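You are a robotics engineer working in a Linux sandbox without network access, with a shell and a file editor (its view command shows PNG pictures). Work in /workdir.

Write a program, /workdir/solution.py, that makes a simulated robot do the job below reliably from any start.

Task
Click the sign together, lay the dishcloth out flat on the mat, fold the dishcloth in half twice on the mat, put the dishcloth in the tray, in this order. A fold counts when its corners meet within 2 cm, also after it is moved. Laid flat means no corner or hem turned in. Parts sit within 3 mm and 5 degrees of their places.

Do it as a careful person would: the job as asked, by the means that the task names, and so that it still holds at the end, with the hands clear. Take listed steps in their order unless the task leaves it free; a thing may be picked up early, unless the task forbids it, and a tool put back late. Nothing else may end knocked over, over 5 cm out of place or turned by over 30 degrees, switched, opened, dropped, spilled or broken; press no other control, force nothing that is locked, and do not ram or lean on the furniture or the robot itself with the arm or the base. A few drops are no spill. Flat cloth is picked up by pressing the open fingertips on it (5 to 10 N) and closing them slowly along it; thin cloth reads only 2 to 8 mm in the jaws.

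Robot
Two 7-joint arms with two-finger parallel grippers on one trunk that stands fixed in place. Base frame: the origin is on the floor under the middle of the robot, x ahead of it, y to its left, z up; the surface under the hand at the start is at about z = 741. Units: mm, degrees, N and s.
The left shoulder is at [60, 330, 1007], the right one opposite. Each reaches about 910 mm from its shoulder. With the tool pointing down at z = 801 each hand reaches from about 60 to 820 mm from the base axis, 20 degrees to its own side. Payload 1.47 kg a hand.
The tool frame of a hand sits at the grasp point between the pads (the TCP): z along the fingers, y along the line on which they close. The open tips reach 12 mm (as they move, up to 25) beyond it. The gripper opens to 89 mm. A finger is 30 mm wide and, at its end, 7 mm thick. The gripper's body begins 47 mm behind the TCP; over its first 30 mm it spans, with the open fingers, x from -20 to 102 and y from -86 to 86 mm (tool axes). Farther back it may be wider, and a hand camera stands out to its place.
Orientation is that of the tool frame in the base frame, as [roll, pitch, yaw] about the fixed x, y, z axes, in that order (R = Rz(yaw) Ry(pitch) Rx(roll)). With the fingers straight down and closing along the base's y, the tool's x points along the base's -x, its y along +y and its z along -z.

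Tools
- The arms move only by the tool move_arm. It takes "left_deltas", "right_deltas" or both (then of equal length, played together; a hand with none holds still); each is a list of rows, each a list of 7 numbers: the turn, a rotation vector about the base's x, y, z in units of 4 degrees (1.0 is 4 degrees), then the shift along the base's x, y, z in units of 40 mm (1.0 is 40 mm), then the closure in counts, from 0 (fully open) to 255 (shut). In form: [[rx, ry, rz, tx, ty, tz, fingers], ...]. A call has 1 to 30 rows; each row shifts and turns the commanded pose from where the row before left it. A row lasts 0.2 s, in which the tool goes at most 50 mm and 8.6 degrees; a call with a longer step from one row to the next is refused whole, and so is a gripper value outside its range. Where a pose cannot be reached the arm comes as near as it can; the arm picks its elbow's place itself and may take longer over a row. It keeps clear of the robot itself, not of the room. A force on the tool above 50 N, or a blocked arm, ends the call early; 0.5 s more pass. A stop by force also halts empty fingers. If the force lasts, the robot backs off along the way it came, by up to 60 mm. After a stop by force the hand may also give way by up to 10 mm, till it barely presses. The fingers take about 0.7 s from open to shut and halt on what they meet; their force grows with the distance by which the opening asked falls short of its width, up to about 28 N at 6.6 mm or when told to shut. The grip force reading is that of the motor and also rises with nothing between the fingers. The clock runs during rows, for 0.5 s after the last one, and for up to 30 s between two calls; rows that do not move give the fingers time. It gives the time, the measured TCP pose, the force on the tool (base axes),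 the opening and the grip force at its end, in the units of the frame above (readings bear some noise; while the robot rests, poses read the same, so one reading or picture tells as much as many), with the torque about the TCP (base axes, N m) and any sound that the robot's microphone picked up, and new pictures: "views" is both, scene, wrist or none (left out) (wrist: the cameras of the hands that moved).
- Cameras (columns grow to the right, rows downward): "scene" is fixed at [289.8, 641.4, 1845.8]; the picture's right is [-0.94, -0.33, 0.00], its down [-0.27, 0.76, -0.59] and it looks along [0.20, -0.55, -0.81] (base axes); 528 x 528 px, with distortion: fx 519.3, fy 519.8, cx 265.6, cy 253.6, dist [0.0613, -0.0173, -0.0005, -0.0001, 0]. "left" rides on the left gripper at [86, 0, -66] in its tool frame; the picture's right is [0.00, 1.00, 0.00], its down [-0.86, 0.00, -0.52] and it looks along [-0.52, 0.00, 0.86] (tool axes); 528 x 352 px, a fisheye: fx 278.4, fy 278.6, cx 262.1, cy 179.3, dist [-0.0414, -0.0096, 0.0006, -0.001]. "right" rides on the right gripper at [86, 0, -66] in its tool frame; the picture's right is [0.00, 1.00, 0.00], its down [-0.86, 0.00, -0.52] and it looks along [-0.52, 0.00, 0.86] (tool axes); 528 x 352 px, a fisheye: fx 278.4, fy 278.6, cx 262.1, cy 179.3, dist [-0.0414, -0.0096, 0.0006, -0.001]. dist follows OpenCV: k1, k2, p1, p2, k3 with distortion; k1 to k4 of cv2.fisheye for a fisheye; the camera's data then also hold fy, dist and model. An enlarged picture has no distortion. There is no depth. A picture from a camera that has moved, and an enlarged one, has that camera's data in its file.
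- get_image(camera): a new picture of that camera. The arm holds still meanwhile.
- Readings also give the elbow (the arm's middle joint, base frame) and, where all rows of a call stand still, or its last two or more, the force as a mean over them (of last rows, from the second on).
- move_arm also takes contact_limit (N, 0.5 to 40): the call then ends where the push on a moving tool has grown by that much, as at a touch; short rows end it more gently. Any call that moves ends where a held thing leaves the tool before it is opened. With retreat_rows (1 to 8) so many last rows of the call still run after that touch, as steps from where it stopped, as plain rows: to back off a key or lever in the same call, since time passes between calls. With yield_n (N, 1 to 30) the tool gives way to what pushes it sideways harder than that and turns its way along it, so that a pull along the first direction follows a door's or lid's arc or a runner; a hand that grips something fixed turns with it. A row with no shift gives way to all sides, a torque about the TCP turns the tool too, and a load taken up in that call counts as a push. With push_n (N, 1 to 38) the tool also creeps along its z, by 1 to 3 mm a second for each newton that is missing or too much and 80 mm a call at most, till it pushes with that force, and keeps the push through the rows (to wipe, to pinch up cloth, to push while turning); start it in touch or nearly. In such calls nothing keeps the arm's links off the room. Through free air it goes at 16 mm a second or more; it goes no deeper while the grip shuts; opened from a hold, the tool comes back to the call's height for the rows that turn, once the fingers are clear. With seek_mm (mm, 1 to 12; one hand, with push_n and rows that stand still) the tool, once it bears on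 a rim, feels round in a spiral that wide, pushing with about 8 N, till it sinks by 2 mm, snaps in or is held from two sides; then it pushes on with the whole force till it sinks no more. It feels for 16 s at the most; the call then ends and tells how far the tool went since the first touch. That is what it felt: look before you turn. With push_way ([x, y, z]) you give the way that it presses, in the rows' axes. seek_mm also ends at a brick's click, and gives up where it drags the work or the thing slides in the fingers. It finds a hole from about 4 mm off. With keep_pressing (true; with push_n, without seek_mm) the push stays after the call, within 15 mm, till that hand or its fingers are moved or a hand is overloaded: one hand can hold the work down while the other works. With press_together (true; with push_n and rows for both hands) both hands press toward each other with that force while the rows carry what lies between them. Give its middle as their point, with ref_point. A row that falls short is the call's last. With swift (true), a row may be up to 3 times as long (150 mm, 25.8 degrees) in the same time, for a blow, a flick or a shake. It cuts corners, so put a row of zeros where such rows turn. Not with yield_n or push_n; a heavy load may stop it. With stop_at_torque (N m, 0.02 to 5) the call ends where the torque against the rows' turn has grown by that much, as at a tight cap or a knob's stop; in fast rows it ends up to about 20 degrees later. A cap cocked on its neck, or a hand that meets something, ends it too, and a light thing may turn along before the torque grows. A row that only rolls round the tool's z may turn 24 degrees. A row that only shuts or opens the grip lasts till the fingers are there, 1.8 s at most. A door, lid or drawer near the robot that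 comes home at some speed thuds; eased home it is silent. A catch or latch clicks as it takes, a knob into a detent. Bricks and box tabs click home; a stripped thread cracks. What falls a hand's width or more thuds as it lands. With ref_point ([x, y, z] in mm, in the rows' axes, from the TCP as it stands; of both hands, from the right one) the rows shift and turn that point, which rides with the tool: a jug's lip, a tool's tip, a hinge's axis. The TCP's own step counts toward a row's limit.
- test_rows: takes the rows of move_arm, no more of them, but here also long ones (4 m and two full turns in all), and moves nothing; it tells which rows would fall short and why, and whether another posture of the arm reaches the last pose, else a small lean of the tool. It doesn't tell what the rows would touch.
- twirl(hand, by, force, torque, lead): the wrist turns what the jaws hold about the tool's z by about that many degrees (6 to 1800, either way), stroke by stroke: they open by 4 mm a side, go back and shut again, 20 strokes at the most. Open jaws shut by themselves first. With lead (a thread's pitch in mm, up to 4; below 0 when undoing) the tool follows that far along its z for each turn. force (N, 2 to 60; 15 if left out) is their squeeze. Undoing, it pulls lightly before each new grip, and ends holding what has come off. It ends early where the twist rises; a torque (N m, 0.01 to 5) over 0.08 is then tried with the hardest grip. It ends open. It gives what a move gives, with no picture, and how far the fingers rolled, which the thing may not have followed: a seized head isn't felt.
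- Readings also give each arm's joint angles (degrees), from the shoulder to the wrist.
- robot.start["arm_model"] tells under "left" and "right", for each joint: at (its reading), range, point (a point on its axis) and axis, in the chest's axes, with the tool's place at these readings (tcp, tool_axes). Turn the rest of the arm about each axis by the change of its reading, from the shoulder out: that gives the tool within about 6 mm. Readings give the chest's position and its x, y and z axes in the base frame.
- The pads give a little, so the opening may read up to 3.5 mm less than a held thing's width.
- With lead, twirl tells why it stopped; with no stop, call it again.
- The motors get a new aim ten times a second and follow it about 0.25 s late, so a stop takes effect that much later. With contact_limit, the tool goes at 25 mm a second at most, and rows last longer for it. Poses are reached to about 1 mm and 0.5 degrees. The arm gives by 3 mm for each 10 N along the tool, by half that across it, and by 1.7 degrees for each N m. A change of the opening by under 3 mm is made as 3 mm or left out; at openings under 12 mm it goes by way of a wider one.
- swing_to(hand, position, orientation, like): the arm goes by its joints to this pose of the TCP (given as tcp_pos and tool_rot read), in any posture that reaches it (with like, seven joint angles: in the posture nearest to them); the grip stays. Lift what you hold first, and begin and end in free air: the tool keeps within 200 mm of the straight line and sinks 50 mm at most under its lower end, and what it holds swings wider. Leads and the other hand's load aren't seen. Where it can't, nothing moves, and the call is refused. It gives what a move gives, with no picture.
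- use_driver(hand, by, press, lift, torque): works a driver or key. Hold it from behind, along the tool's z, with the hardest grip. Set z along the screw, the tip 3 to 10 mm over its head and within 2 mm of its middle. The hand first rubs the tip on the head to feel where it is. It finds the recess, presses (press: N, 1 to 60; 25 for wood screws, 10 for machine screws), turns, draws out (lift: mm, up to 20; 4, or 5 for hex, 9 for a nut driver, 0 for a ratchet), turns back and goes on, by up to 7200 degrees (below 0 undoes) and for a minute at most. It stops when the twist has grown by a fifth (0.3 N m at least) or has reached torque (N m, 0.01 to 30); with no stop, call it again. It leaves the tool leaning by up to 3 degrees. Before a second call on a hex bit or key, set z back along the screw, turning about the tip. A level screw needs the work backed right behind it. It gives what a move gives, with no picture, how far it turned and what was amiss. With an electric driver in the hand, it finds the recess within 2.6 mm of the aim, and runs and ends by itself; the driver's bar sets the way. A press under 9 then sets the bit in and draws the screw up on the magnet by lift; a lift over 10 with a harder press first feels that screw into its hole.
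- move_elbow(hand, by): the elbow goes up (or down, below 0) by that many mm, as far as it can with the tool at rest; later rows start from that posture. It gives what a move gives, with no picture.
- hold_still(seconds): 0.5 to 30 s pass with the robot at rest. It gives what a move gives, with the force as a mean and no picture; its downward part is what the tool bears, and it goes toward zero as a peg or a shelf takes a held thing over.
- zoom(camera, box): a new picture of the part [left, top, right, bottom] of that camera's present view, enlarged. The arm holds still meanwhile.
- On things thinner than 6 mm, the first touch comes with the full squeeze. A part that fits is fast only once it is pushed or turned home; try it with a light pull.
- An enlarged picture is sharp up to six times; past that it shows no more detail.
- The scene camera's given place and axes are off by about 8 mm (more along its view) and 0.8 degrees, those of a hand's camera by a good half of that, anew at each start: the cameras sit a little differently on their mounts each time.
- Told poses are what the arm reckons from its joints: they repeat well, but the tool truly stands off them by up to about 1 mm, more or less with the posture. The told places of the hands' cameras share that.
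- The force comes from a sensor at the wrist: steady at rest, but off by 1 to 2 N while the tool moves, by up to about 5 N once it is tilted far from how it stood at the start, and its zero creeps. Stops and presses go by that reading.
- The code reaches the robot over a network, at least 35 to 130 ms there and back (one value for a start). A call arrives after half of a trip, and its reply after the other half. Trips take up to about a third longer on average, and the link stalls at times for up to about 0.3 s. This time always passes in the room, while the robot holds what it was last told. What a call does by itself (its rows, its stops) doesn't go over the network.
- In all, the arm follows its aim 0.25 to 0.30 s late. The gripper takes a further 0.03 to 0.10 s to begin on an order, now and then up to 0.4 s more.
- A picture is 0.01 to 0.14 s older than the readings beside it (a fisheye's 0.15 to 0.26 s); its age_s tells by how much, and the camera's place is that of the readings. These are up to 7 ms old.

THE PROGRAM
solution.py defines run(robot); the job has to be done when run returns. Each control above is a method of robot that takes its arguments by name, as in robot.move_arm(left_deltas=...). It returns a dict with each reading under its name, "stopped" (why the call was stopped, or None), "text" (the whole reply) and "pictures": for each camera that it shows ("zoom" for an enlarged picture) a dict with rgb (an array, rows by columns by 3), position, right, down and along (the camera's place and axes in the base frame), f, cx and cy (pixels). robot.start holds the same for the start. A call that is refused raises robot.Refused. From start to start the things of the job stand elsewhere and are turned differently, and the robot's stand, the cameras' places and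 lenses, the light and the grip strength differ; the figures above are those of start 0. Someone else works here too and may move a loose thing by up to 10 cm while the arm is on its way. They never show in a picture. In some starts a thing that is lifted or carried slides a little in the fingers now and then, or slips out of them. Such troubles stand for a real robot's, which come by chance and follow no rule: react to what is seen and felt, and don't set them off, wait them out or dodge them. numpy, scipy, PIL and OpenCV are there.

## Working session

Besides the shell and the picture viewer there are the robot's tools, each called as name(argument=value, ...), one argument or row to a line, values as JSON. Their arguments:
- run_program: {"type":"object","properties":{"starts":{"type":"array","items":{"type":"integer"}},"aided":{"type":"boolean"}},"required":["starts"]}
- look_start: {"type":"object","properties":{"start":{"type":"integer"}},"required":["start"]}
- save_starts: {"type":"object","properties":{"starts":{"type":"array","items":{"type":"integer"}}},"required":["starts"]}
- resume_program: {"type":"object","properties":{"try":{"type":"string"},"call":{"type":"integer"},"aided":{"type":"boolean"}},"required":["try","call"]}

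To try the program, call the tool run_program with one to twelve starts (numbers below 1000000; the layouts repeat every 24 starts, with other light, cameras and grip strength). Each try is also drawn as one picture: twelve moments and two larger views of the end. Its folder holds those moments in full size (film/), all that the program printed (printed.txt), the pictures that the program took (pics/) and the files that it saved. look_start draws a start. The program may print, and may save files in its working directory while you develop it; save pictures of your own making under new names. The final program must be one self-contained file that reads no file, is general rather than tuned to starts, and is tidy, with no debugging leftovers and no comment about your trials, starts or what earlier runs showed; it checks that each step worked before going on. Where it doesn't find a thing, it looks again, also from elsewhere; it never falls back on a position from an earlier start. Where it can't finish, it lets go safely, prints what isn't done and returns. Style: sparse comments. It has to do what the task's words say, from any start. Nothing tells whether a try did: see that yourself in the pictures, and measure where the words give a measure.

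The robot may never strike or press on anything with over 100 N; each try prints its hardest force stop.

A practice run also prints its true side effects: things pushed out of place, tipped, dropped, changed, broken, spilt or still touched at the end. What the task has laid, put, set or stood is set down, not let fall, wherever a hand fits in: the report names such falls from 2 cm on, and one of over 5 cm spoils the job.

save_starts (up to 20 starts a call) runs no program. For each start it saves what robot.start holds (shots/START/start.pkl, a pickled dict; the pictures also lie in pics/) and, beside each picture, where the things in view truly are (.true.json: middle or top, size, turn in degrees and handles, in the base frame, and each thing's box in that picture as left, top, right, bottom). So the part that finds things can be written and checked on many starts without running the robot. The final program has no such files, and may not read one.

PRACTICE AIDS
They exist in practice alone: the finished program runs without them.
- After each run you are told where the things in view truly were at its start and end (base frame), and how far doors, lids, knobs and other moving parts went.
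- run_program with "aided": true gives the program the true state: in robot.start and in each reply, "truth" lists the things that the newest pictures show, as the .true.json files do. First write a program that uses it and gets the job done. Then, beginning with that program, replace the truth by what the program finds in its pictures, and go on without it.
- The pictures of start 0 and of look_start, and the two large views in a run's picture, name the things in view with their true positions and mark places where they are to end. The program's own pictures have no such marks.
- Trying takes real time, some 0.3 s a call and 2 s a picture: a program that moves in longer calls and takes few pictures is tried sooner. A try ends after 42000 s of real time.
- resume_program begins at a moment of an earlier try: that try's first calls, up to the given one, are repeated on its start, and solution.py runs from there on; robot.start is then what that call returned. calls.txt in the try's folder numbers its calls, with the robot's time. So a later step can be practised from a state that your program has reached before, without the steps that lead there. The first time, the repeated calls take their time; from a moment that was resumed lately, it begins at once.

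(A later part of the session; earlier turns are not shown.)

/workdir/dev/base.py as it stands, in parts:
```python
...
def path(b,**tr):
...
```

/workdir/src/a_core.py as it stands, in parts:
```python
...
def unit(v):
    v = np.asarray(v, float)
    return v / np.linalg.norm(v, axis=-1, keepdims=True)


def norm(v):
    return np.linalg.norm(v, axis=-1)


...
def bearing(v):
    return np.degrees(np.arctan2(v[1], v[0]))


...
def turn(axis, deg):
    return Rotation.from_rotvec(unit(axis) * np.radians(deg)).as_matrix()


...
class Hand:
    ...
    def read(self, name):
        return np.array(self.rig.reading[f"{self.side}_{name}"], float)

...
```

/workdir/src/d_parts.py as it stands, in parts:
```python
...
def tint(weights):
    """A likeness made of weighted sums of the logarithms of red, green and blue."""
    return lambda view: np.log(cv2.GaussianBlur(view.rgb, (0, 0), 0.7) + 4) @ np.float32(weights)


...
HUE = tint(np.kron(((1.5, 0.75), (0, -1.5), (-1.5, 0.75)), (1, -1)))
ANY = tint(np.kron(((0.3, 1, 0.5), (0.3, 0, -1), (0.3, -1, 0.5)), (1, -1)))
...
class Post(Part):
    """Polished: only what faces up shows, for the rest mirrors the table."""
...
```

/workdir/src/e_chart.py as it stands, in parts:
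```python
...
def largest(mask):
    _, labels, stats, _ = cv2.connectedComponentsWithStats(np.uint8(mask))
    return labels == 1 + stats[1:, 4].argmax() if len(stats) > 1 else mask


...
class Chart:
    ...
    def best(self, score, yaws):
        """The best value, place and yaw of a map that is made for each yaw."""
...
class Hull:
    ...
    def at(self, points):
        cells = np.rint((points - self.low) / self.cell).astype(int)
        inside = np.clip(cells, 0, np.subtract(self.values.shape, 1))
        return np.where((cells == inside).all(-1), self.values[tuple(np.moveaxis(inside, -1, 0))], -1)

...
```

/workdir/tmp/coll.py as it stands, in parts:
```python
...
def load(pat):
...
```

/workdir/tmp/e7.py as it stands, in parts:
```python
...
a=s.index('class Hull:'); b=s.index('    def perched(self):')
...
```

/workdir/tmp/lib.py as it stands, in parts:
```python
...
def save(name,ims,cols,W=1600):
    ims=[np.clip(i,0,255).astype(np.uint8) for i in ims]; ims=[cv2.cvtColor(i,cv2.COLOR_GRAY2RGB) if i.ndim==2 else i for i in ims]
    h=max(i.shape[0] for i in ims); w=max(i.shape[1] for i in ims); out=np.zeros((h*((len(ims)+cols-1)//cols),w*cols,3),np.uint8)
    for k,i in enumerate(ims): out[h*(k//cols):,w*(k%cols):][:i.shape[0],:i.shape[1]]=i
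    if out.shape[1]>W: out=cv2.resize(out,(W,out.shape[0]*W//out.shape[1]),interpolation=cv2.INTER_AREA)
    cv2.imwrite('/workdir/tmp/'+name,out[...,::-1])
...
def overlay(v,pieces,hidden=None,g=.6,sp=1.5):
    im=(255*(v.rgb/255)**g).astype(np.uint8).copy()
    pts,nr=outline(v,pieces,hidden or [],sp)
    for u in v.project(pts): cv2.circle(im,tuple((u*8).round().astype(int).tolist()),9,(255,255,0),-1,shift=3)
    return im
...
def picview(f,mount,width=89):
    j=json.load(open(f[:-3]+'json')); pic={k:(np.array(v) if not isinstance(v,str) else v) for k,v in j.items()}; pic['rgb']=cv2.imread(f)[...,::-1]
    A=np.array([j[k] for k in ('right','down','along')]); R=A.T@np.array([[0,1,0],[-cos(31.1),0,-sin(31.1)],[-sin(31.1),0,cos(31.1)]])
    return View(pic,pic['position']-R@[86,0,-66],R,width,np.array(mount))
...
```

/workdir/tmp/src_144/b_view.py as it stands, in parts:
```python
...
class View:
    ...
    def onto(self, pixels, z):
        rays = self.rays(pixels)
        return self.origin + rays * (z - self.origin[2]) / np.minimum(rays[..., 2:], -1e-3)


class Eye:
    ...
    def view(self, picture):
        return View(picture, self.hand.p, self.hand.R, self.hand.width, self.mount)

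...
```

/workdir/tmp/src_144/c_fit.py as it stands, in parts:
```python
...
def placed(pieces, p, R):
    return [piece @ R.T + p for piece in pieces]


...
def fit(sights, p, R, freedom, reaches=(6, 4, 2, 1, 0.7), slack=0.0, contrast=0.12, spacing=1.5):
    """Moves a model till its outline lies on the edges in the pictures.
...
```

View /workdir/tmp/a.png

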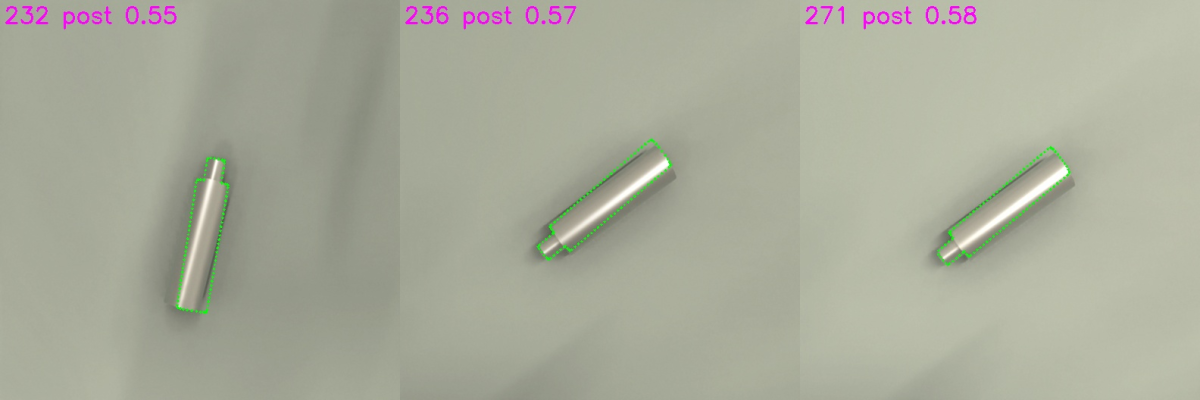

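```bash
cd /workdir; cat src/b_view.py | sed -n 1,81p; grep -hE "rec m[0-9]+ post" runs/1[234]*_start*/log.txt | awk '{print}' | python3 -c "
import sys,re
n=0
for l in sys.stdin:
    m=re.search(r'post (\w+) \[(.*?)\] \[(.*?)\]',l)
    if not m: continue
    p=list(map(float,m[3].split())); s=list(map(float,m[2].split()))
    if p[0]<600 and -290<p[1]<100 and s: print(m[1],max(s),p,end=' | '); n+=1
print(n)"
```

```text
# ---------------------------------------------------------------- cameras

class View:
    """A hand camera's picture; the mount is a turn and a shift that correct the told camera, in tool axes."""

    def __init__(self, picture, p, R, width, mount=np.zeros(6)):
        self.picture, self.p, self.R, self.width = picture, p, R, float(width)
        self.rgb = picture["rgb"].astype(np.float32)
        self.size = np.array(self.rgb.shape[1::-1])
        self.focal = np.array([picture["f"], picture.get("fy", picture["f"])])
        self.middle = np.array([picture["cx"], picture["cy"]])
        self.fisheye = picture["dist"] if picture.get("model") == "fisheye" else None
        self.mounted(mount)

    def mounted(self, mount):
        self.mount = mount
        twist = Rotation.from_rotvec(self.R @ mount[3:], degrees=True).as_matrix()
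        self.origin = self.picture["position"] + self.R @ mount[:3]
        self.axes = np.array([self.picture[k] for k in ("right", "down", "along")]) @ twist.T
        return self

    def project(self, points):
        q = (points - self.origin) @ self.axes.T
        if self.fisheye is None:
            return q[..., :2] / np.maximum(q[..., 2:], 1) * self.focal + self.middle
        r = norm(q[..., :2])[..., None] + 1e-9
        angle = np.minimum(np.arctan2(r, q[..., 2:]), 1.4)
        return q[..., :2] / r * angle * np.polyval([*self.fisheye[::-1], 1], angle ** 2) * self.focal + self.middle

    def rays(self, pixels):
        q = (np.asarray(pixels, float) - self.middle) / self.focal
        if self.fisheye is None:
            return unit(np.concatenate([q, np.ones_like(q[..., :1])], -1)) @ self.axes
        angle = r = norm(q)[..., None] + 1e-9
        for _ in range(6):
            angle = r / np.polyval([*self.fisheye[::-1], 1], angle ** 2)
        return np.concatenate([q / r * np.sin(angle), np.cos(angle)], -1) @ self.axes

    def onto(self, pixels, z):
        rays = self.rays(pixels)
        return self.origin + rays * (z - self.origin[2]) / np.minimum(rays[..., 2:], -1e-3)


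class Eye:
    def __init__(self, hand):
        self.hand, self.mount, self.calibrated = hand, np.zeros(6), False
        start = hand.rig.robot.start
        first = start["pictures"].get(hand.side) or hand.rig.call("get_image", camera=hand.side)["pictures"][hand.side]
        self.lens = View(first, hand.p, hand.R, hand.width)
        self.place = hand.R.T @ (first["position"] - hand.p)
        self.axis = hand.R.T @ first["along"]

    def view(self, picture):
        return View(picture, self.hand.p, self.hand.R, self.hand.width, self.mount)

    def wide(self):
        self.hand.rig.settle()
        return self.view(self.hand.rig.call("get_image", camera=self.hand.side)["pictures"][self.hand.side])

    def zoom(self, point, size):
        """An enlarged picture about this many millimetres across."""
        hand, lens = self.hand, self.lens.mounted(self.mount)
        hand.rig.settle()
        point = lens.p + lens.R @ hand.R.T @ (point - hand.p)
        half = np.clip(np.arctan(size / 2 / norm(point - lens.origin)) * lens.focal[0], 30, lens.size[1] / 2 - 1)
        middle = np.clip(lens.project(point), half, lens.size - half)
        box = [int(v) for v in (*(middle - half), *(middle + half))]
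        return self.view(hand.rig.call("zoom", camera=hand.side, box=box)["pictures"]["zoom"])

    def pose(self, point, R, distance, pitch=0.0):
        """Where the TCP has to be to see the point at this distance, so many degrees above the picture's middle."""
        return point - R @ (turn(Y, pitch) @ self.axis * distance + self.place)

    def vantages(self, point, azimuths, tilts, distances, pitch=12.0, alone=False):
        """Reachable, clear poses (p, R, q, strain) from which the point is seen."""
        hand = self.hand
        poses = [(self.pose(point, tool(azimuth, tilt), distance, pitch), tool(azimuth, tilt))
                 for azimuth in azimuths for tilt in tilts for distance in distances]
        q, strain = hand.chain.postures(*map(np.array, zip(*poses)))
        clear = hand.room(q, 89, alone=alone) > 12
        return [(*pose, q[i], strain[i]) for i, pose in enumerate(poses) if clear[i] and strain[i] < 9]
True 1.0 [591.0, -142.0, 749.0] | True 1.0 [599.0, -66.0, 776.0] | True 0.95 [540.0, -86.0, 748.0] | True 0.97 [492.0, -141.0, 748.0] | True 0.9 [474.0, -210.0, 749.0] | True 0.88 [494.0, 8.0, 749.0] | True 0.85 [442.0, -88.0, 749.0] | True 0.86 [434.0, -88.0, 749.0] | True 0.83 [587.0, -20.0, 749.0] | True 0.9 [489.0, -92.0, 749.0] | True 0.99 [591.0, -142.0, 749.0] | True 1.0 [599.0, -66.0, 776.0] | True 0.94 [541.0, -90.0, 748.0] | True 0.89 [491.0, 12.0, 749.0] | True 0.84 [442.0, -87.0, 749.0] | True 0.85 [443.0, -89.0, 749.0] | False 0.47 [285.0, 62.0, 749.0] | False 0.36 [285.0, 62.0, 749.0] | True 0.91 [490.0, -91.0, 749.0] | True 0.96 [491.0, -36.0, 748.0] | True 0.98 [597.0, 20.0, 776.0] | True 0.97 [596.0, -167.0, 748.0] | True 0.97 [442.0, -91.0, 748.0] | True 0.9 [441.0, 15.0, 749.0] | True 0.99 [597.0, -94.0, 749.0] | True 0.97 [549.0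, -29.0, 748.0] | True 0.71 [389.0, -91.0, 749.0] | True 0.8 [441.0, -34.0, 749.0] | True 0.9 [445.0, -188.0, 748.0] | True 0.86 [406.0, -76.0, 749.0] | True 0.73 [492.0, -88.0, 749.0] | True 0.95 [442.0, 10.0, 749.0] | True 0.93 [471.0, 37.0, 749.0] | True 0.91 [443.0, -87.0, 749.0] | True 0.97 [345.0, -62.0, 748.0] | True 0.99 [442.0, -86.0, 748.0] | True 0.91 [431.0, -89.0, 749.0] | True 0.98 [494.0, -141.0, 749.0] | True 0.93 [488.0, -37.0, 749.0] | True 0.89 [439.0, 13.0, 748.0] | True 1.0 [597.0, -94.0, 749.0] | True 0.86 [341.0, -3.0, 749.0] | False 0.61 [440.0, -188.0, 750.0] | True 0.91 [439.0, -191.0, 749.0] | True 0.9 [443.0, 10.0, 749.0] | True 0.92 [490.0, -38.0, 749.0] | False 0.42 [332.0, -18.0, 749.0] | False 0.44 [332.0, -18.0, 749.0] | False 0.37 [332.0, -18.0, 749.0] | False 0.5 [336.0, -194.0, 749.0] | False 0.42 [332.0, 4.0, 749.0] | False 0.57 [332.0, 4.0, 749.0] | False 0.38 [332.0, 4.0, 749.0] | False 0.46 [336.0, -192.0, 749.0] | False 0.4 [336.0, -26.0, 749.0] | False 0.38 [336.0, -26.0, 749.0] | False 0.42 [336.0, -26.0, 749.0] | False 0.45 [336.0, -190.0, 749.0] | False 0.48 [336.0, -190.0, 749.0] | False 0.38 [336.0, -38.0, 749.0] | False 0.41 [336.0, -38.0, 749.0] | False 0.46 [336.0, -38.0, 749.0] | False 0.46 [334.0, -192.0, 749.0] | False 0.38 [334.0, 20.0, 749.0] | False 0.41 [334.0, 20.0, 749.0] | False 0.62 [334.0, 20.0, 749.0] | False 0.41 [334.0, -18.0, 749.0] | False 0.62 [334.0, -18.0, 749.0] | False 0.43 [334.0, -18.0, 749.0] | False 0.62 [334.0, 52.0, 749.0] | False 0.38 [336.0, -48.0, 749.0] | False 0.48 [336.0, -48.0, 749.0] | False 0.46 [336.0, -48.0, 749.0] | True 0.75 [440.0, -186.0, 749.0] | True 0.68 [542.0, 11.0, 749.0] | True 0.97 [433.0, -95.0, 748.0] | True 0.91 [438.0, 17.0, 750.0] | True 0.99 [597.0, -94.0, 749.0] |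 True 0.88 [364.0, -86.0, 749.0] | False 0.11 [440.0, -38.0, 750.0] | False 0.55 [440.0, -38.0, 750.0] | False 0.57 [440.0, -38.0, 750.0] | False 0.52 [442.0, -34.0, 749.0] | False 0.55 [442.0, -34.0, 749.0] | False 0.58 [442.0, -34.0, 749.0] | False 0.54 [444.0, -4.0, 749.0] | False 0.56 [444.0, -4.0, 749.0] | False 0.59 [444.0, -4.0, 749.0] | False 0.58 [444.0, -64.0, 749.0] | False 0.59 [444.0, -64.0, 749.0] | False 0.62 [444.0, -64.0, 749.0] | False 0.62 [288.0, 38.0, 749.0] | False 0.58 [288.0, 38.0, 749.0] | False 0.6 [288.0, 38.0, 749.0] | False 0.0 [440.0, -34.0, 749.0] | False 0.56 [440.0, -34.0, 749.0] | False 0.57 [440.0, -34.0, 749.0] | True 0.75 [437.0, -37.0, 748.0] | False 0.53 [440.0, -38.0, 748.0] | False 0.55 [440.0, -38.0, 748.0] | False 0.58 [440.0, -38.0, 748.0] | False 0.52 [444.0, -32.0, 749.0] | False 0.51 [444.0, -32.0, 749.0] | False 0.6 [444.0, -32.0, 749.0] | True 0.96 [436.0, -50.0, 748.0] | False 0.51 [442.0, -48.0, 748.0] | False 0.56 [442.0, -48.0, 748.0] | False 0.55 [442.0, -48.0, 748.0] | False 0.34 [444.0, -34.0, 749.0] | False 0.53 [444.0, -34.0, 749.0] | False 0.59 [444.0, -34.0, 749.0] | False 0.62 [442.0, -4.0, 749.0] | False 0.55 [442.0, -4.0, 749.0] | False 0.62 [442.0, -4.0, 749.0] | False 0.25 [442.0, -64.0, 749.0] | False 0.57 [442.0, -64.0, 749.0] | False 0.48 [442.0, -64.0, 749.0] | True 0.83 [436.0, -50.0, 748.0] | False 0.51 [436.0, -50.0, 748.0] | False 0.49 [436.0, -50.0, 748.0] | False 0.54 [436.0, -50.0, 748.0] | False 0.16 [444.0, -34.0, 749.0] | False 0.51 [444.0, -34.0, 749.0] | False 0.59 [444.0, -34.0, 749.0] | True 0.89 [435.0, -50.0, 748.0] | False 0.5 [438.0, -46.0, 748.0] | False 0.5 [438.0, -46.0, 748.0] | False 0.56 [438.0, -46.0, 748.0] | False 0.53 [444.0, -34.0, 749.0] | False 0.51 [444.0, -34.0, 749.0] |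 False 0.58 [444.0, -34.0, 749.0] | False 0.64 [442.0, -4.0, 749.0] | False 0.55 [442.0, -4.0, 749.0] | False 0.58 [442.0, -4.0, 749.0] | False 0.52 [442.0, -64.0, 749.0] | False 0.57 [442.0, -64.0, 749.0] | False 0.6 [442.0, -64.0, 749.0] | False 0.52 [442.0, -34.0, 749.0] | False 0.55 [442.0, -34.0, 749.0] | False 0.57 [442.0, -34.0, 749.0] | True 0.75 [436.0, -37.0, 748.0] | False 0.51 [440.0, -37.0, 748.0] | False 0.55 [440.0, -37.0, 748.0] | False 0.58 [440.0, -37.0, 748.0] | False 0.57 [444.0, -32.0, 749.0] | False 0.54 [444.0, -32.0, 749.0] | False 0.58 [444.0, -32.0, 749.0] | False 0.36 [442.0, -62.0, 749.0] | False 0.57 [442.0, -62.0, 749.0] | False 0.53 [442.0, -62.0, 749.0] | False 0.53 [361.0, 56.0, 744.0] | False 0.52 [361.0, 56.0, 744.0] | True 0.85 [365.0, 56.0, 749.0] | False 0.57 [365.0, 55.0, 749.0] | False 0.55 [365.0, 55.0, 749.0] | False 0.59 [365.0, 55.0, 749.0] | False 0.64 [362.0, 62.0, 749.0] | False 0.6 [362.0, 62.0, 749.0] | False 0.65 [362.0, 62.0, 749.0] | False 0.55 [364.0, 32.0, 749.0] | False 0.5 [364.0, 32.0, 749.0] | False 0.5 [364.0, 32.0, 749.0] | False 0.59 [364.0, 92.0, 749.0] | False 0.62 [364.0, 92.0, 749.0] | False 0.55 [364.0, 92.0, 749.0] | True 0.84 [542.0, -89.0, 748.0] | 166
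```

```bash
cd /workdir/tmp; cat > t_pm.py <<'E'
exec(open('lib.py').read())
QUIET=True
import os
measure=_measure
cases=[]
for d in sorted(glob.glob('/workdir/runs/1[34]*_start*/')):
    if not os.path.exists(d+'log.txt'): continue
    L=[re.search(r'rec m\d+ post (\w+) \[(.*?)\] \[(.*?)\]',l) for l in open(d+'log.txt')]
    P=[(m[1],np.array(list(map(float,m[3].split())))) for m in L if m]
    P=[p for ok,p in P if 380<p[0]<560 and -200<p[1]<40 and ok=='True']
    if not P: continue
    n=0
    for f in sorted(glob.glob(d+'pics/*_zoom.png')):
        j=json.load(open(f[:-3]+'json')); o=np.array(j['position']); a=np.array(j['along'])
        if a[2]>-.3: continue
        g=o+a*(749-o[2])/a[2]
        if norm(g-o)<300 and norm(g-P[0])<22 and n<(8 if 'start80' in d and '145' in d else 1): cases.append((f,g)); n+=1
print(len(cases))
pickle.dump(cases,open('pm.pkl','wb'))
save('a.png',[cv2.resize(cv2.imread(f)[...,::-1],(200,200)) for f,g in cases],8,1600)
E
rm -f a.png; python t_pm.py
```

```text
23
```

View /workdir/tmp/a.png

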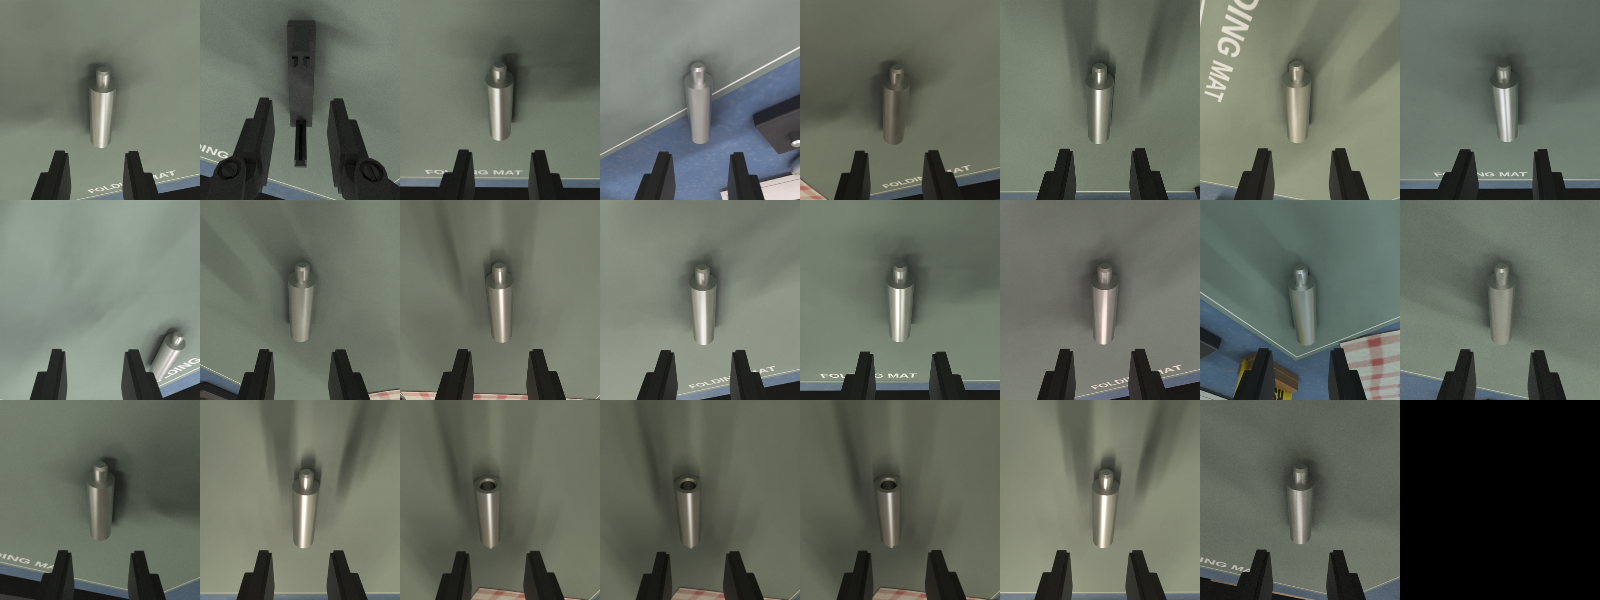

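```bash
cd /workdir/tmp; ls ../runs/145_start80/pics/*.png | wc -l; ls ../runs/145_start80/pics/*.png | sed 's/.*\///' | sed -n 60,100p | tr '\n' ' '; grep -nE "zoom" ../runs/145_start80/calls.txt | sed -n 30,50p | tr '\n' ' '; python - <<'E'
import json,glob,numpy as np
for f in sorted(glob.glob('/workdir/runs/145_start80/pics/*_zoom.json'))[28:42]:
    j=json.load(open(f)); o=np.array(j['position']); a=np.array(j['along']); g=o+a*(749-o[2])/a[2]; print(f[-14:],g.round(),np.linalg.norm(g-o).round(),j['cx'],j['cy'])
E
```

```text
633
1124_scene.png 1133_zoom.png 1136_left.png 1137_zoom.png 1143_zoom.png 1156_scene.png 115_right.png 1162_zoom.png 1163_zoom.png 1169_right.png 116_zoom.png 1170_zoom.png 1179_right.png 1180_zoom.png 1188_zoom.png 1189_zoom.png 1190_zoom.png 1191_zoom.png 1192_zoom.png 1193_zoom.png 119_right.png 120_zoom.png 1251_right.png 1252_zoom.png 125_left.png 1260_zoom.png 1261_zoom.png 1262_zoom.png 1263_zoom.png 1264_zoom.png 1265_zoom.png 126_zoom.png 1305_zoom.png 1311_zoom.png 1317_left.png 1323_left.png 1326_left.png 1327_zoom.png 1330_left.png 1333_left.png 1336_left.png 202:202 319.0 s zoom 208:208 328.4 s zoom 212:212 336.6 s zoom 228:228 361.4 s zoom 232:232 366.5 s zoom 236:236 373.6 s zoom 263:263 412.1 s zoom 267:267 418.1 s zoom 271:271 425.1 s zoom 275:275 431.7 s zoom 279:279 436.8 s zoom 283:283 443.9 s zoom 287:287 450.5 s zoom 291:291 455.7 s zoom 295:295 462.8 s zoom 301:301 475.1 s zoom 305:305 482.3 s zoom 309:309 488.6 s zoom 315:315 498.9 s zoom 319:319 503.8 s zoom 326:326 514.4 s zoom 1075_zoom.json [757. 121. 749.] 254.0 247.0 204.9
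1076_zoom.json [664.  89. 749.] 355.0 248.5 567.5
1077_zoom.json [757. 121. 749.] 254.0 361.1 90.2
1078_zoom.json [664.  89. 749.] 355.0 262.3 244.5
1101_zoom.json [628.  72. 749.] 266.0 304.3 418.0
/110_zoom.json [653. 401. 749.] 261.0 241.9 435.2
1110_zoom.json [ 693. -106.  749.] 166.0 251.6 156.6
1133_zoom.json [663. 103. 749.] 330.0 249.5 345.2
1137_zoom.json [636. 263. 749.] 258.0 246.6 448.5
1143_zoom.json [682. 280. 749.] 210.0 243.6 290.9
1162_zoom.json [666. 173. 749.] 307.0 240.4 184.2
1163_zoom.json [715. 135. 749.] 465.0 255.3 567.6
/116_zoom.json [ 630. -148.  749.] 274.0 276.9 453.3
1170_zoom.json [621.  71. 749.] 259.0 257.8 441.5
```

```bash
cd /workdir/tmp; cat > t_pm.py <<'E'
exec(open('lib.py').read())
import os
cases=[]
for d in sorted(glob.glob('/workdir/runs/1[34]*_start*/')):
    if not os.path.exists(d+'log.txt'): continue
    L=[re.search(r'rec m\d+ post (\w+) \[(.*?)\] \[(.*?)\]',l) for l in open(d+'log.txt')]
    P=[(m[1],np.array(list(map(float,m[3].split())))) for m in L if m]
    P=[p for ok,p in P if 380<p[0]<560 and -200<p[1]<40 and ok=='True']
    if not P: continue
    n=0
    for f in sorted(glob.glob(d+'pics/*_zoom.png'),key=lambda f:int(f.split('/')[-1].split('_')[0])):
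        j=json.load(open(f[:-3]+'json')); o=np.array(j['position']); a=np.array(j['along'])+np.array(j['right'])*(264-j['cx'])/j['f']+np.array(j['down'])*(264-j['cy'])/j['f']
        if a[2]>-.3: continue
        g=o+a*(749-o[2])/a[2]
        if 215<norm(g-o)<300 and norm(g-P[0])<25 and n<(12 if 'start80' in d and '145' in d else 1): cases.append((f,g)); n+=1
print(len(cases))
pickle.dump(cases,open('pm.pkl','wb'))
save('a.png',[cv2.resize(cv2.imread(f)[...,::-1],(200,200)) for f,g in cases],8,1600)
E
rm -f a.png; python t_pm.py
```

```text
27
```

View /workdir/tmp/a.png

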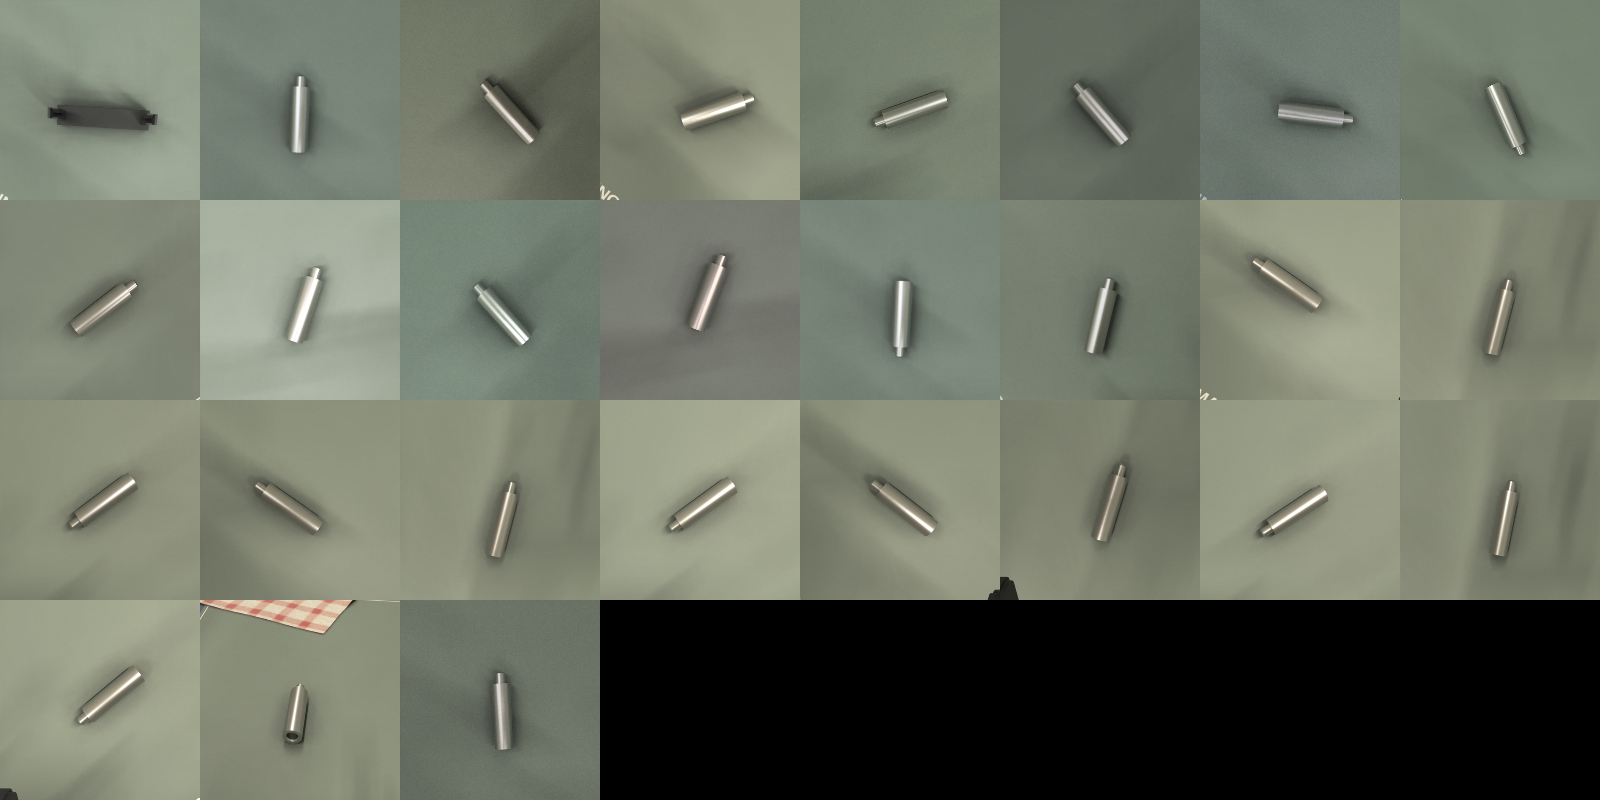

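```bash
cd /workdir/tmp; cat > t_pm2.py <<'E'
exec(open('lib.py').read())
import sys
cases=pickle.load(open('pm.pkl','rb'))[1:]
def arcs(part,prof):
    up=part.R[2]; side=unit(np.cross(up,Z))
    arc=[s*side*a+up*h for a,h in prof for s in (1,-1)]
    return [np.array([q*sc+Z*z for q in arc for z in ends]) for sc,ends in ((1,(0,60)),(0.55,(60,70.5)))]
P0=((7.4,3),(6.4,6.4),(3.4,8.3))
def gl(gain,cut,hg):
    def f(view):
        light=tint((0.4,0.3,0.3))(view); ground=np.log(cv2.medianBlur(np.uint8(view.rgb@(0.4,0.3,0.3)),151)+4.0)
        return np.dstack([hg*HUE(view),gain*np.minimum(light-ground,cut)])
    return f
M={'now':(lambda q:arcs(q,P0),gleam),'full':(lambda q:q.solid,ANY),'g1.5':(lambda q:arcs(q,P0),gl(1.4,.12,1.5)),'g2':(lambda q:arcs(q,P0),gl(1.9,.1,2)),'h2':(lambda q:arcs(q,P0),gl(.95,.12,2.2))}
ims=[]
for f,g in cases:
    v=picview(f,np.zeros(6)); L=tint((.4,.3,.3))(v); d=np.abs(cv2.GaussianBlur(L,(0,0),1.5)-cv2.GaussianBlur(L,(0,0),6))>.06; d[:70]=0; d[-70:]=0
    m=largest(cv2.morphologyEx(np.uint8(d),cv2.MORPH_CLOSE,np.ones((15,15)))>0); u=np.argwhere(m)[:,::-1]; W=v.onto(u,752); c=W.mean(0); ax=np.linalg.svd(W-c,full_matrices=False)[2][0]
    out=[]
    for name,(pcs,lk) in M.items():
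        like=lk(v); res=[]
        for s in (1,-1):
            R=turn(Z,bearing(ax*s))@turn(Y,90); best=(0,None)
            for back in (18,27,36,45):
                q=Post(at(c,749.5)-R[:,2]*back,R); A=turn(Z,bearing(R[:,0])); piv=q.centre
                local=[(pc-piv)@A for pc in placed(pcs(q),*q.pose)]
                p1,R1,sup=fit([(v,like,[],local)],piv,A,(6,6,.3,.01,.01,6),(8,5,3,2,1,.6),.6)
                if sup>best[0]: best=(sup,placed(local,p1,R1),p1)
            res.append(best)
        k=int(res[1][0]>res[0][0]); out.append('%s %s%.2f/%.2f'%(name,'+-'[k],res[k][0],res[1-k][0]))
        if name==sys.argv[1]: ims.append(overlay(v,res[k][1])[130:400,130:400])
    print(f.split('/')[3][:12],' | '.join(out))
save('a.png',ims,7,1600)
E
rm -f a.png; python t_pm2.py g1.5
```

```text
133_start77 now -0.89/0.73 | full -0.50/0.47 | g1.5 -0.91/0.78 | g2 -0.92/0.79 | h2 -0.92/0.74
133_start78 now -0.56/0.53 | full -0.93/0.74 | g1.5 +0.64/0.64 | g2 -0.67/0.64 | h2 -0.84/0.67
133_start80 now -0.79/0.69 | full -0.52/0.42 | g1.5 -0.84/0.74 | g2 -0.84/0.76 | h2 -0.91/0.71
133_start81 now +0.80/0.69 | full +0.63/0.52 | g1.5 +0.81/0.68 | g2 +0.82/0.74 | h2 +0.82/0.74
133_start83 now -0.95/0.76 | full +0.59/0.45 | g1.5 -0.98/0.81 | g2 -0.99/0.81 | h2 -0.99/0.81
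133_start92 now +0.88/0.74 | full +0.68/0.56 | g1.5 +0.92/0.77 | g2 +0.92/0.76 | h2 +0.93/0.76
134_start121 now +0.94/0.78 | full +0.63/0.58 | g1.5 +0.97/0.82 | g2 +0.98/0.82 | h2 +0.97/0.79
134_start126 now -0.90/0.73 | full -0.61/0.52 | g1.5 -0.91/0.75 | g2 -0.94/0.77 | h2 -0.93/0.75
134_start129 now -0.63/0.48 | full -0.56/0.50 | g1.5 -0.83/0.72 | g2 -0.84/0.73 | h2 -0.62/0.53
134_start131 now -0.94/0.77 | full +0.63/0.58 | g1.5 -0.97/0.82 | g2 -0.98/0.82 | h2 -0.99/0.81
145_start75 now -0.80/0.63 | full +0.45/0.43 | g1.5 -0.90/0.71 | g2 -0.92/0.77 | h2 -0.89/0.72
145_start77 now +0.88/0.73 | full +0.51/0.42 | g1.5 +0.92/0.77 | g2 +0.95/0.77 | h2 +0.92/0.75
145_start78 now -0.90/0.75 | full -0.86/0.64 | g1.5 -0.94/0.77 | g2 -0.95/0.78 | h2 -0.94/0.78
145_start80 now -0.53/0.46 | full -0.49/0.42 | g1.5 +0.59/0.56 | g2 -0.57/0.50 | h2 -0.62/0.50
145_start80 now -0.54/0.54 | full +0.45/0.42 | g1.5 -0.57/0.56 | g2 -0.60/0.55 | h2 +0.66/0.53
145_start80 now +0.57/0.51 | full +0.73/0.64 | g1.5 +0.59/0.54 | g2 +0.58/0.57 | h2 +0.60/0.53
145_start80 now -0.54/0.46 | full -0.49/0.42 | g1.5 -0.53/0.48 | g2 -0.56/0.53 | h2 -0.70/0.57
145_start80 now +0.55/0.54 | full -0.47/0.43 | g1.5 -0.59/0.55 | g2 -0.57/0.56 | h2 +0.57/0.53
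145_start80 now +0.57/0.51 | full +0.73/0.64 | g1.5 +0.58/0.55 | g2 +0.59/0.58 | h2 +0.56/0.54
145_start80 now -0.53/0.50 | full -0.76/0.69 | g1.5 +0.56/0.56 | g2 +0.57/0.57 | h2 -0.56/0.55
145_start80 now -0.61/0.55 | full -0.56/0.47 | g1.5 -0.60/0.56 | g2 -0.63/0.57 | h2 -0.61/0.56
145_start80 now +0.57/0.51 | full +0.83/0.73 | g1.5 +0.59/0.56 | g2 +0.62/0.57 | h2 +0.55/0.53
145_start80 now +0.56/0.53 | full -0.44/0.40 | g1.5 +0.56/0.53 | g2 +0.57/0.53 | h2 -0.68/0.58
145_start80 now +0.55/0.49 | full +0.88/0.75 | g1.5 +0.57/0.54 | g2 -0.75/0.64 | h2 +0.59/0.52
145_start80 now -0.75/0.69 | full -0.75/0.70 | g1.5 -0.80/0.68 | g2 -0.84/0.80 | h2 -0.94/0.71
145_start86 now -0.94/0.73 | full +0.52/0.49 | g1.5 -0.98/0.77 | g2 -0.98/0.78 | h2 -0.98/0.78
```

```bash
cd /workdir; grep -h " check " runs/13[24]_start*/log.txt | python3 -c "
import sys,numpy as np,collections
D=collections.defaultdict(list)
for l in sys.stdin:
    w=l.split(); D[w[2]].append((float(w[3]),float(w[4])))
for k,v in D.items():
    v=np.array(v); print(k,len(v),'sup',np.percentile(v[:,0],(0,10,25,50,90)),'proud',np.percentile(v[:,1],(0,10,50,90,100)))
"; for s in 79 82 94 90; do echo == $s; grep -E " check |DROP|HUNT|press left" runs/145_start$s/log.txt | cut -c1-120 | tail -14; done
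```

```text
post 45 sup [0.79  0.874 0.89  0.92  0.96 ] proud [-1.7 -1.3 -0.8 -0.3  0.2]
frame 21 sup [0.6  0.61 0.7  0.75 0.86] proud [-3.5 -3.1 -1.5  0.2  0.9]
card 20 sup [0.71  0.845 0.89  0.98  0.991] proud [-3.4  -2.94 -2.15 -1.46 -0.7 ]
clip 18 sup [0.61   0.777  0.8525 0.945  1.    ] proud [-3.   -2.73 -1.75  0.56  1.  ]
== 79
#143 check post 0.17 0.0
#196 HUNTED post 0.78 [628,76,790] [[100,-6,5],[5,100,7],[-5,-7,100]]
#257 check post 0.89 -0.6
#335 check post 0.93 -1.7
#356 #355 DROP frame mode 2 [('[684,53,750]', -88.0, 90)] foot [614,48]
#365 check frame 0.19 0.0
#372 check frame 0.3 0.0
#529 press left [ 0.19 -0.36 -2.02] left 0
#548 check frame 0.68 -1.2
#568 #567 DROP card mode 0 [('[509,87,742]', -69.0, 90)] foot [615,49]
#651 check card 0.99 -1.9
#694 #693 DROP clip mode 2 [('[612,62,901]', 90.0, 7)] foot [613,50]
#700 check clip 0.39 2.8
#707 check clip 0.3 0.0
== 82
#123 check post 0.88 0.9
#143 #142 DROP post mode 1 [('[715,82,791]', -153.0, 0), ('[716,18,791]', -128.0, 1)] foot [715,50]
#150 check post 0.88 0.6
#169 #168 DROP frame mode 1 [('[760,-104,750]', -88.0, 90)] foot [715,50]
#245 check frame 0.82 -0.9
#265 #264 DROP card mode 0 [('[643,153,742]', -65.0, 90)] foot [715,50]
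#350 check card 1.0 -3.0
#369 #368 DROP clip mode 1 [('[714,47,901]', -91.0, 2)] foot [716,50]
#376 check clip 0.87 2.4
#383 press left [0.51 0.52 3.75] left 15
#402 check clip 0.7 5.1
#409 press left [ 0.71 -0.18  3.35] left 15
#429 check clip 0.62 1.1
== 94
#149 press left [1.27 0.22 0.2 ] left 0
#162 check post 0.92 -1.7
#184 #183 DROP post mode 0 [('[645,-39,749]', 168.0, 90), ('[665,132,790]', -152.0, 0)] foot [664,99]
#232 check post 0.92 -1.3
#253 #252 DROP frame mode 0 [('[672,-6,750]', -34.0, 90)] foot [663,100]
#355 check frame 0.67 -3.0
#375 #374 DROP card mode 2 [('[670,112,860]', -91.0, 2)] foot [665,99]
#381 check card 0.38 1.8
#387 check card 0.24 0.0
== 90
#148 check post 0.95 -0.8
#168 #167 DROP post mode 1 [('[651,190,750]', -91.0, 90), ('[715,182,790]', 172.0, 0)] foot [716,151]
#174 check post 0.11 0.0
#180 check post 0.09 0.0
#236 check post 0.94 -0.4
#255 #254 DROP frame mode 2 [('[715,156,853]', 90.0, 0)] foot [716,149]
#262 check frame 0.23 0.0
#269 check frame 0.12 0.0
#510 check frame 0.9 -0.4
#532 #531 DROP card mode 2 [('[766,137,749]', 94.0, 104)] foot [715,150]
#539 check card 0.0 0.0
#545 check card 0.0 0.0
```

```bash
cd /workdir; cat src/h_cloth.py
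```

```text
# ---------------------------------------------------------------- seeing the cloth

OPEN, HALF, QUARTER = (400, 282), (400, 141), (200, 141)
CORNERS = np.array([(-1, -1), (1, -1), (1, 1), (-1, 1)])


class Cloth:
    """The cloth's outline as a rectangle of the given size; x runs along it, to the left or away from the robot."""

    def __init__(self, chart, size):
        fabric, ground = chart.layer("cloth", MAT + 1), sum(chart.layer(shade, MAT + 1) for shade in ("mat", "table", "tray"))
        ground = np.minimum(ground, 1)
        mask = largest(grown(grown(grown(fabric > 0.5, 3), -8), 5))
        self.size, self.area = np.array(size, float), mask.sum() * CELL ** 2
        self.match, self.p, self.yaw = chart.slab(np.float32(mask) - ground, size, range(-44, 136, 4))
        fall = np.dstack(np.gradient(cv2.GaussianBlur(np.float32(mask), (0, 0), 1.5)))
        rim = mask & ~grown(mask, -CELL) & grown(ground > 0.5, 8)
        self.rim = (chart.grid[rim] - unit(fall[rim] + 1e-9) * CELL / 2 - self.p[:2]) @ self.R[:2, :2]
        self.corners = np.array([self.point(self.corner(signs)) for signs in CORNERS])

    R = property(lambda self: turn(Z, self.yaw))

    @property
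    def warp(self):
        """How far the worst corner lies from that of a true rectangle."""
        ideal, seen = (CORNERS * self.size / 2) @ (1, 1j), (self.corners - self.corners.mean(0)) @ (1, 1j, 0)
        return np.abs(seen - ideal * np.exp(1j * np.angle(np.vdot(ideal, seen)))).max()

    def is_neat(self, match=0.88):
        return self.match > match and 0.9 < self.area / self.size.prod() < 1.15

    def point(self, local):
        return at(self.p + self.R[:, :2] @ local, MAT)

    def edge(self, axis, sign, place, reach=40):
        """Where the outline crosses this axis on this side, at a place along the other axis."""
        across, along = self.rim[:, axis], self.rim[:, 1 - axis]
        near = ((np.abs(across - sign * self.size[axis] / 2) < 25) & (np.abs(along - place) < reach)
                & (np.abs(along) < self.size[1 - axis] / 2 - 14))
        if near.sum() < 8:
            return sign * self.size[axis] / 2
        return least_squares(lambda v: v[0] + v[1] * (along[near] - place) - across[near],
                             (np.median(across[near]), 0), loss="soft_l1").x[0]

    def end(self, sign):
        """The middle of one end of the folded cloth, reckoned from the crease."""
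        across = self.edge(1, 1, sign * (self.size[0] / 2 - 35)) - 70
        return self.point((self.edge(0, sign, across, 25), across))

    def corner(self, signs):
        return np.array([self.edge(axis, signs[axis], signs[1 - axis] * self.size[1 - axis] / 2, 90) for axis in (0, 1)])


def look_down(hand, place):
    """A list with a wide picture of this place from above; it is empty if the hand cannot get there."""
    spots = hand.eye.vantages(place, (0, hand.outward(place)), (31, 40, 50), (400,), 12)
    hand.grip(89)
    for spot in sorted(spots, key=lambda spot: spot[3] + 10 * spot[1][2, 2] + 4 * abs(spot[1][1, 0]))[:2]:
        with contextlib.suppress(Failed):
            hand.go(*spot[:3])
            return [hand.eye.wide()]
    return []


def bare_chart(rig, views, rightmost=-np.inf):
    if not views:
        raise Failed("no camera can be brought over the cloth")
    chart = Chart(views, np.maximum(rig.low - 12, (-np.inf, rightmost)), rig.high)
    mask_known(rig, chart)
    return chart


def see_cloth(rig, centre, size):
    """Measures the cloth in a picture by each hand."""
    views = []
    for hand in rig.hands:
        hand.other.park()
        views += look_down(hand, centre + Y * hand.sign * size[0] / 5)
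    return Cloth(bare_chart(rig, views), size)


# ---------------------------------------------------------------- laying the cloth out

Stance = collections.namedtuple("Stance", "cost hand track posture bodies")


def lead(R):
    """The way back from a touch: straight up, or along the tool if that leans far."""
    return np.where(R[..., 2:, 2] < -0.9, Z, -R[..., 2])


def stances(hand, tracks, opening, drawbacks=0, marks=7, ignore=(), least=4):
    """Those tracks of poses that the arm can follow, the easiest first."""
    marks = np.linspace(0, len(tracks[0]) - 1, marks).astype(int)
    p, R = (np.array([[track[i][k] for track in tracks] for i in marks]) for k in (0, 1))
    first, worst = hand.chain.postures(p[0] + lead(R[0]) * 60, R[0])
    q, bodies = first, []
    for pose in zip(p, R):
        q, strain = hand.chain.solve(*pose, q, relax=6)
        worst = np.maximum(worst, strain)
        bodies.append(hand.body(q, opening))
    bodies = np.stack(bodies, 1)
    gap = hand.rig.clearance(np.concatenate([hand.body(first, opening)[:, None], bodies], 1), ignore, floor=False).min(1)
    cost = worst + np.maximum(0, 25 - gap) / 3 + drawbacks
    return [Stance(cost[i], hand, tracks[i], first[i], bodies[i]) for i in cost.argsort() if worst[i] < 15 and gap[i] > least]


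def easiest(choices):
    if not choices:
        raise Failed("the hand cannot reach the cloth")
    return min(choices, key=lambda stance: stance.cost)


def best_pair(lefts, rights, apart=45):
    """The easiest two stances in which the arms keep apart."""
    for pair in sorted(itertools.product(lefts, rights), key=lambda pair: pair[0].cost + pair[1].cost)[:1500]:
        a, b = (stance.bodies[:, stance.bodies[0, :, 3] > 10] for stance in pair)
        if (norm(a[:, :, None, :3] - b[:, None, :, :3]) - a[:, :, None, 3] - b[:, None, :, 3]).min() > apart:
            return pair
    raise Failed("the hands cannot reach the cloth")


def together(hands, tracks, **options):
    """Plays the tracks to their ends; cloth that merely brushes past open fingers is no reason to stop."""
    rig = hands[0].rig
    while tracks[0]:
        stopped = rig.play(dict(zip(hands, tracks)), **options)
        if stopped and ("left the tool" not in stopped or all(track[0][2] is None and hand.opening == 0
                                                              for hand, track in zip(hands, tracks))):
            raise Failed(stopped)
        tracks = [track[rig.rows_played:] for track in tracks]


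def approach(chosen, opening):
    """Brings the hands to just above the beginnings of their tracks."""
    hands = [stance.hand for stance in chosen]
    order = sorted(chosen, key=lambda stance: stance.hand.sign * stance.track[0][0][1])
    order[0].hand.other.park()
    for stance in order:
        p, R = stance.track[0]
        stance.hand.grip(opening)
        stance.hand.go(p + lead(R) * 60, R, stance.posture)
    together(hands, [[(stance.track[0][0] + lead(stance.track[0][1]) * back, None, None) for back in (40, 22, 10, 5, 5)] for stance in chosen])
    return hands


def rise(hands, way=Z):
    together(hands, [[(hand.aim_p + way * back, None, None) for back in (8, 20, 40, 65, 90)] for hand in hands])


def pressings(hand, way, places):
    """Stances for pressing on one of these places of the cloth (along, across, drawback) as it goes its way."""
    tracks, drawbacks = [], []
    for (along, across, drawback), spin, tilt in itertools.product(places, range(0, 360, 45), (0, 22)):
        tips = [at(pose, MAT) + turn(Z, pose[2]) @ (along, across, 0) for pose in way]
        tools = [tool(pose[2] + spin, tilt) for pose in way]
        if min(p[0] for p in tips) > hand.rig.low[0] + 36:
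            tracks.append([(p - R[:, 2] * tip(45) + Z * 15 * sin(tilt), R) for p, R in zip(tips, tools)])
            drawbacks.append(drawback + tilt / 3)
    return stances(hand, tracks, 45, np.array(drawbacks)) if tracks else []


def slide(chosen, opening=45):
    """Draws what lies under the fingertips along."""
    hands = approach(chosen, opening)
    press = dict(push_n=6, push_way=[0, 0, -1])
    together(hands, [[(None, None, None)] * 5 for _ in hands], **press)
    together(hands, [[(at(p, stance.hand.aim_p[2]), R, None) for p, R in stance.track] for stance in chosen], **press)
    rise(hands, lead(hands[0].aim_R))


def uncover(rig):
    """Draws the cloth back from the parts, as far as it can hang over the table's edge without sliding off."""
    if rig.uncovered:
        return
    cloth = see_cloth(rig, rig.mat[0] + Y * 350, OPEN)
    report(rig, cloth, 'cover')  #dbg
    far = (cloth.corners[1] + cloth.corners[2]) / 2
    pull = min(85, far[0] - rig.low[0] - 250)
    if pull > 20 and abs(cloth.yaw) < 40:
        way = np.linspace(at(cloth.p, cloth.yaw), at(cloth.p - X * pull, cloth.yaw), 8)
        choices = []
        for hand in rig.hands:
            sides = hand.sign * np.array([105, 75, 45])
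            alongs = (rig.low[0] + 42 + pull - cloth.p[0] + sides * sin(cloth.yaw)) / cos(cloth.yaw)
            choices.append(pressings(hand, way, list(zip(alongs, sides, (0, 2, 5)))))
        slide(best_pair(*choices))
    rig.uncovered = True
    for part in rig.parts:
        part.confirmed &= norm(part.p - far) > 220


def way_round(cloth, centre, yaw):
    """Poses (x, y, yaw) that swing the cloth round its far corner, which first draws back from what stands behind."""
    corner = np.array([200, -141, 0])
    start, end = cloth.p + cloth.R @ corner, centre + turn(Z, yaw) @ corner
    way = []
    for t in np.linspace(0, 1, 2 + int((7 * abs(yaw - cloth.yaw) + norm(end - start)) / 18)):
        shares = (min(1, 2.5 * t), t * t, 0) if start[0] > end[0] else (min(1, 2.5 * t), t, 0)
        now = cloth.yaw + (yaw - cloth.yaw) * t
        way.append(at(start + (end - start) * shares - turn(Z, now) @ corner, now))
    return way


def swing_round(rig, cloth, centre, yaw):
    way = way_round(cloth, centre, yaw)
    pair = best_pair(pressings(rig.left, way, [(160, -105, 0), (125, -105, 3), (160, -60, 3), (165, -10, 6)]),
                     pressings(rig.right, way, [(along, -105, along / 15 + 11) for along in range(-135, 70, 20)]))
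    dbg('slide', [(float(s.cost.round(1)), fmt((s.track[0][0] - cloth.p) @ cloth.R)) for s in pair])  #dbg
    slide(pair)


def square_up(rig, cloth, centre, yaw):
    """Draws the two corners of one long edge to their places, which pulls the rest straight."""
    R = turn(Z, yaw)
    misses = CORNERS * OPEN / 2 - ((cloth.corners - centre) @ R)[:, :2]
    pair = max(((1, 0), (2, 3)), key=lambda pair: sum(norm(misses[i]) + misses[i, 1] * CORNERS[i, 1] for i in pair))
    choices = []
    for hand, i in zip(rig.hands, pair):
        begin = cloth.corners[i] - R[:, :2] @ (CORNERS[i] * 36)
        end = begin + R[:, :2] @ (misses[i] + CORNERS[i] * (2, 0))
        choices.append(pressings(hand, np.linspace(at(begin, yaw), at(end, yaw), 8), [(0, 0, 0)]))
    dbg('square', pair, fmt(misses))  #dbg
    slide(best_pair(*choices))


def lay_out(rig, place):
    centre, yaw = rig.mat
    hem = centre + np.linspace((-141, -200, 10), (141, -200, 10), 9)
    goal = centre + Y * np.clip(35 - rig.tray.distance(hem).min(), 0, 14)
    for warp in (6, 6, 6, 7, 8, 10, 12):
        cloth = see_cloth(rig, place, OPEN)
        report(rig, cloth, 'open')  #dbg
        on_mat = (np.abs((cloth.corners - centre) @ turn(Z, yaw))[:, :2] < (160, 226)).all()
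        if on_mat and cloth.warp < warp:
            return cloth
        if norm(cloth.p - goal) > 45 or abs(cloth.yaw - yaw - 90) > 12:
            swing_round(rig, cloth, goal, yaw + 90)
        else:
            square_up(rig, cloth, goal, yaw + 90)
        place = centre
    raise Hopeless("the cloth could not be laid out on the mat")
```

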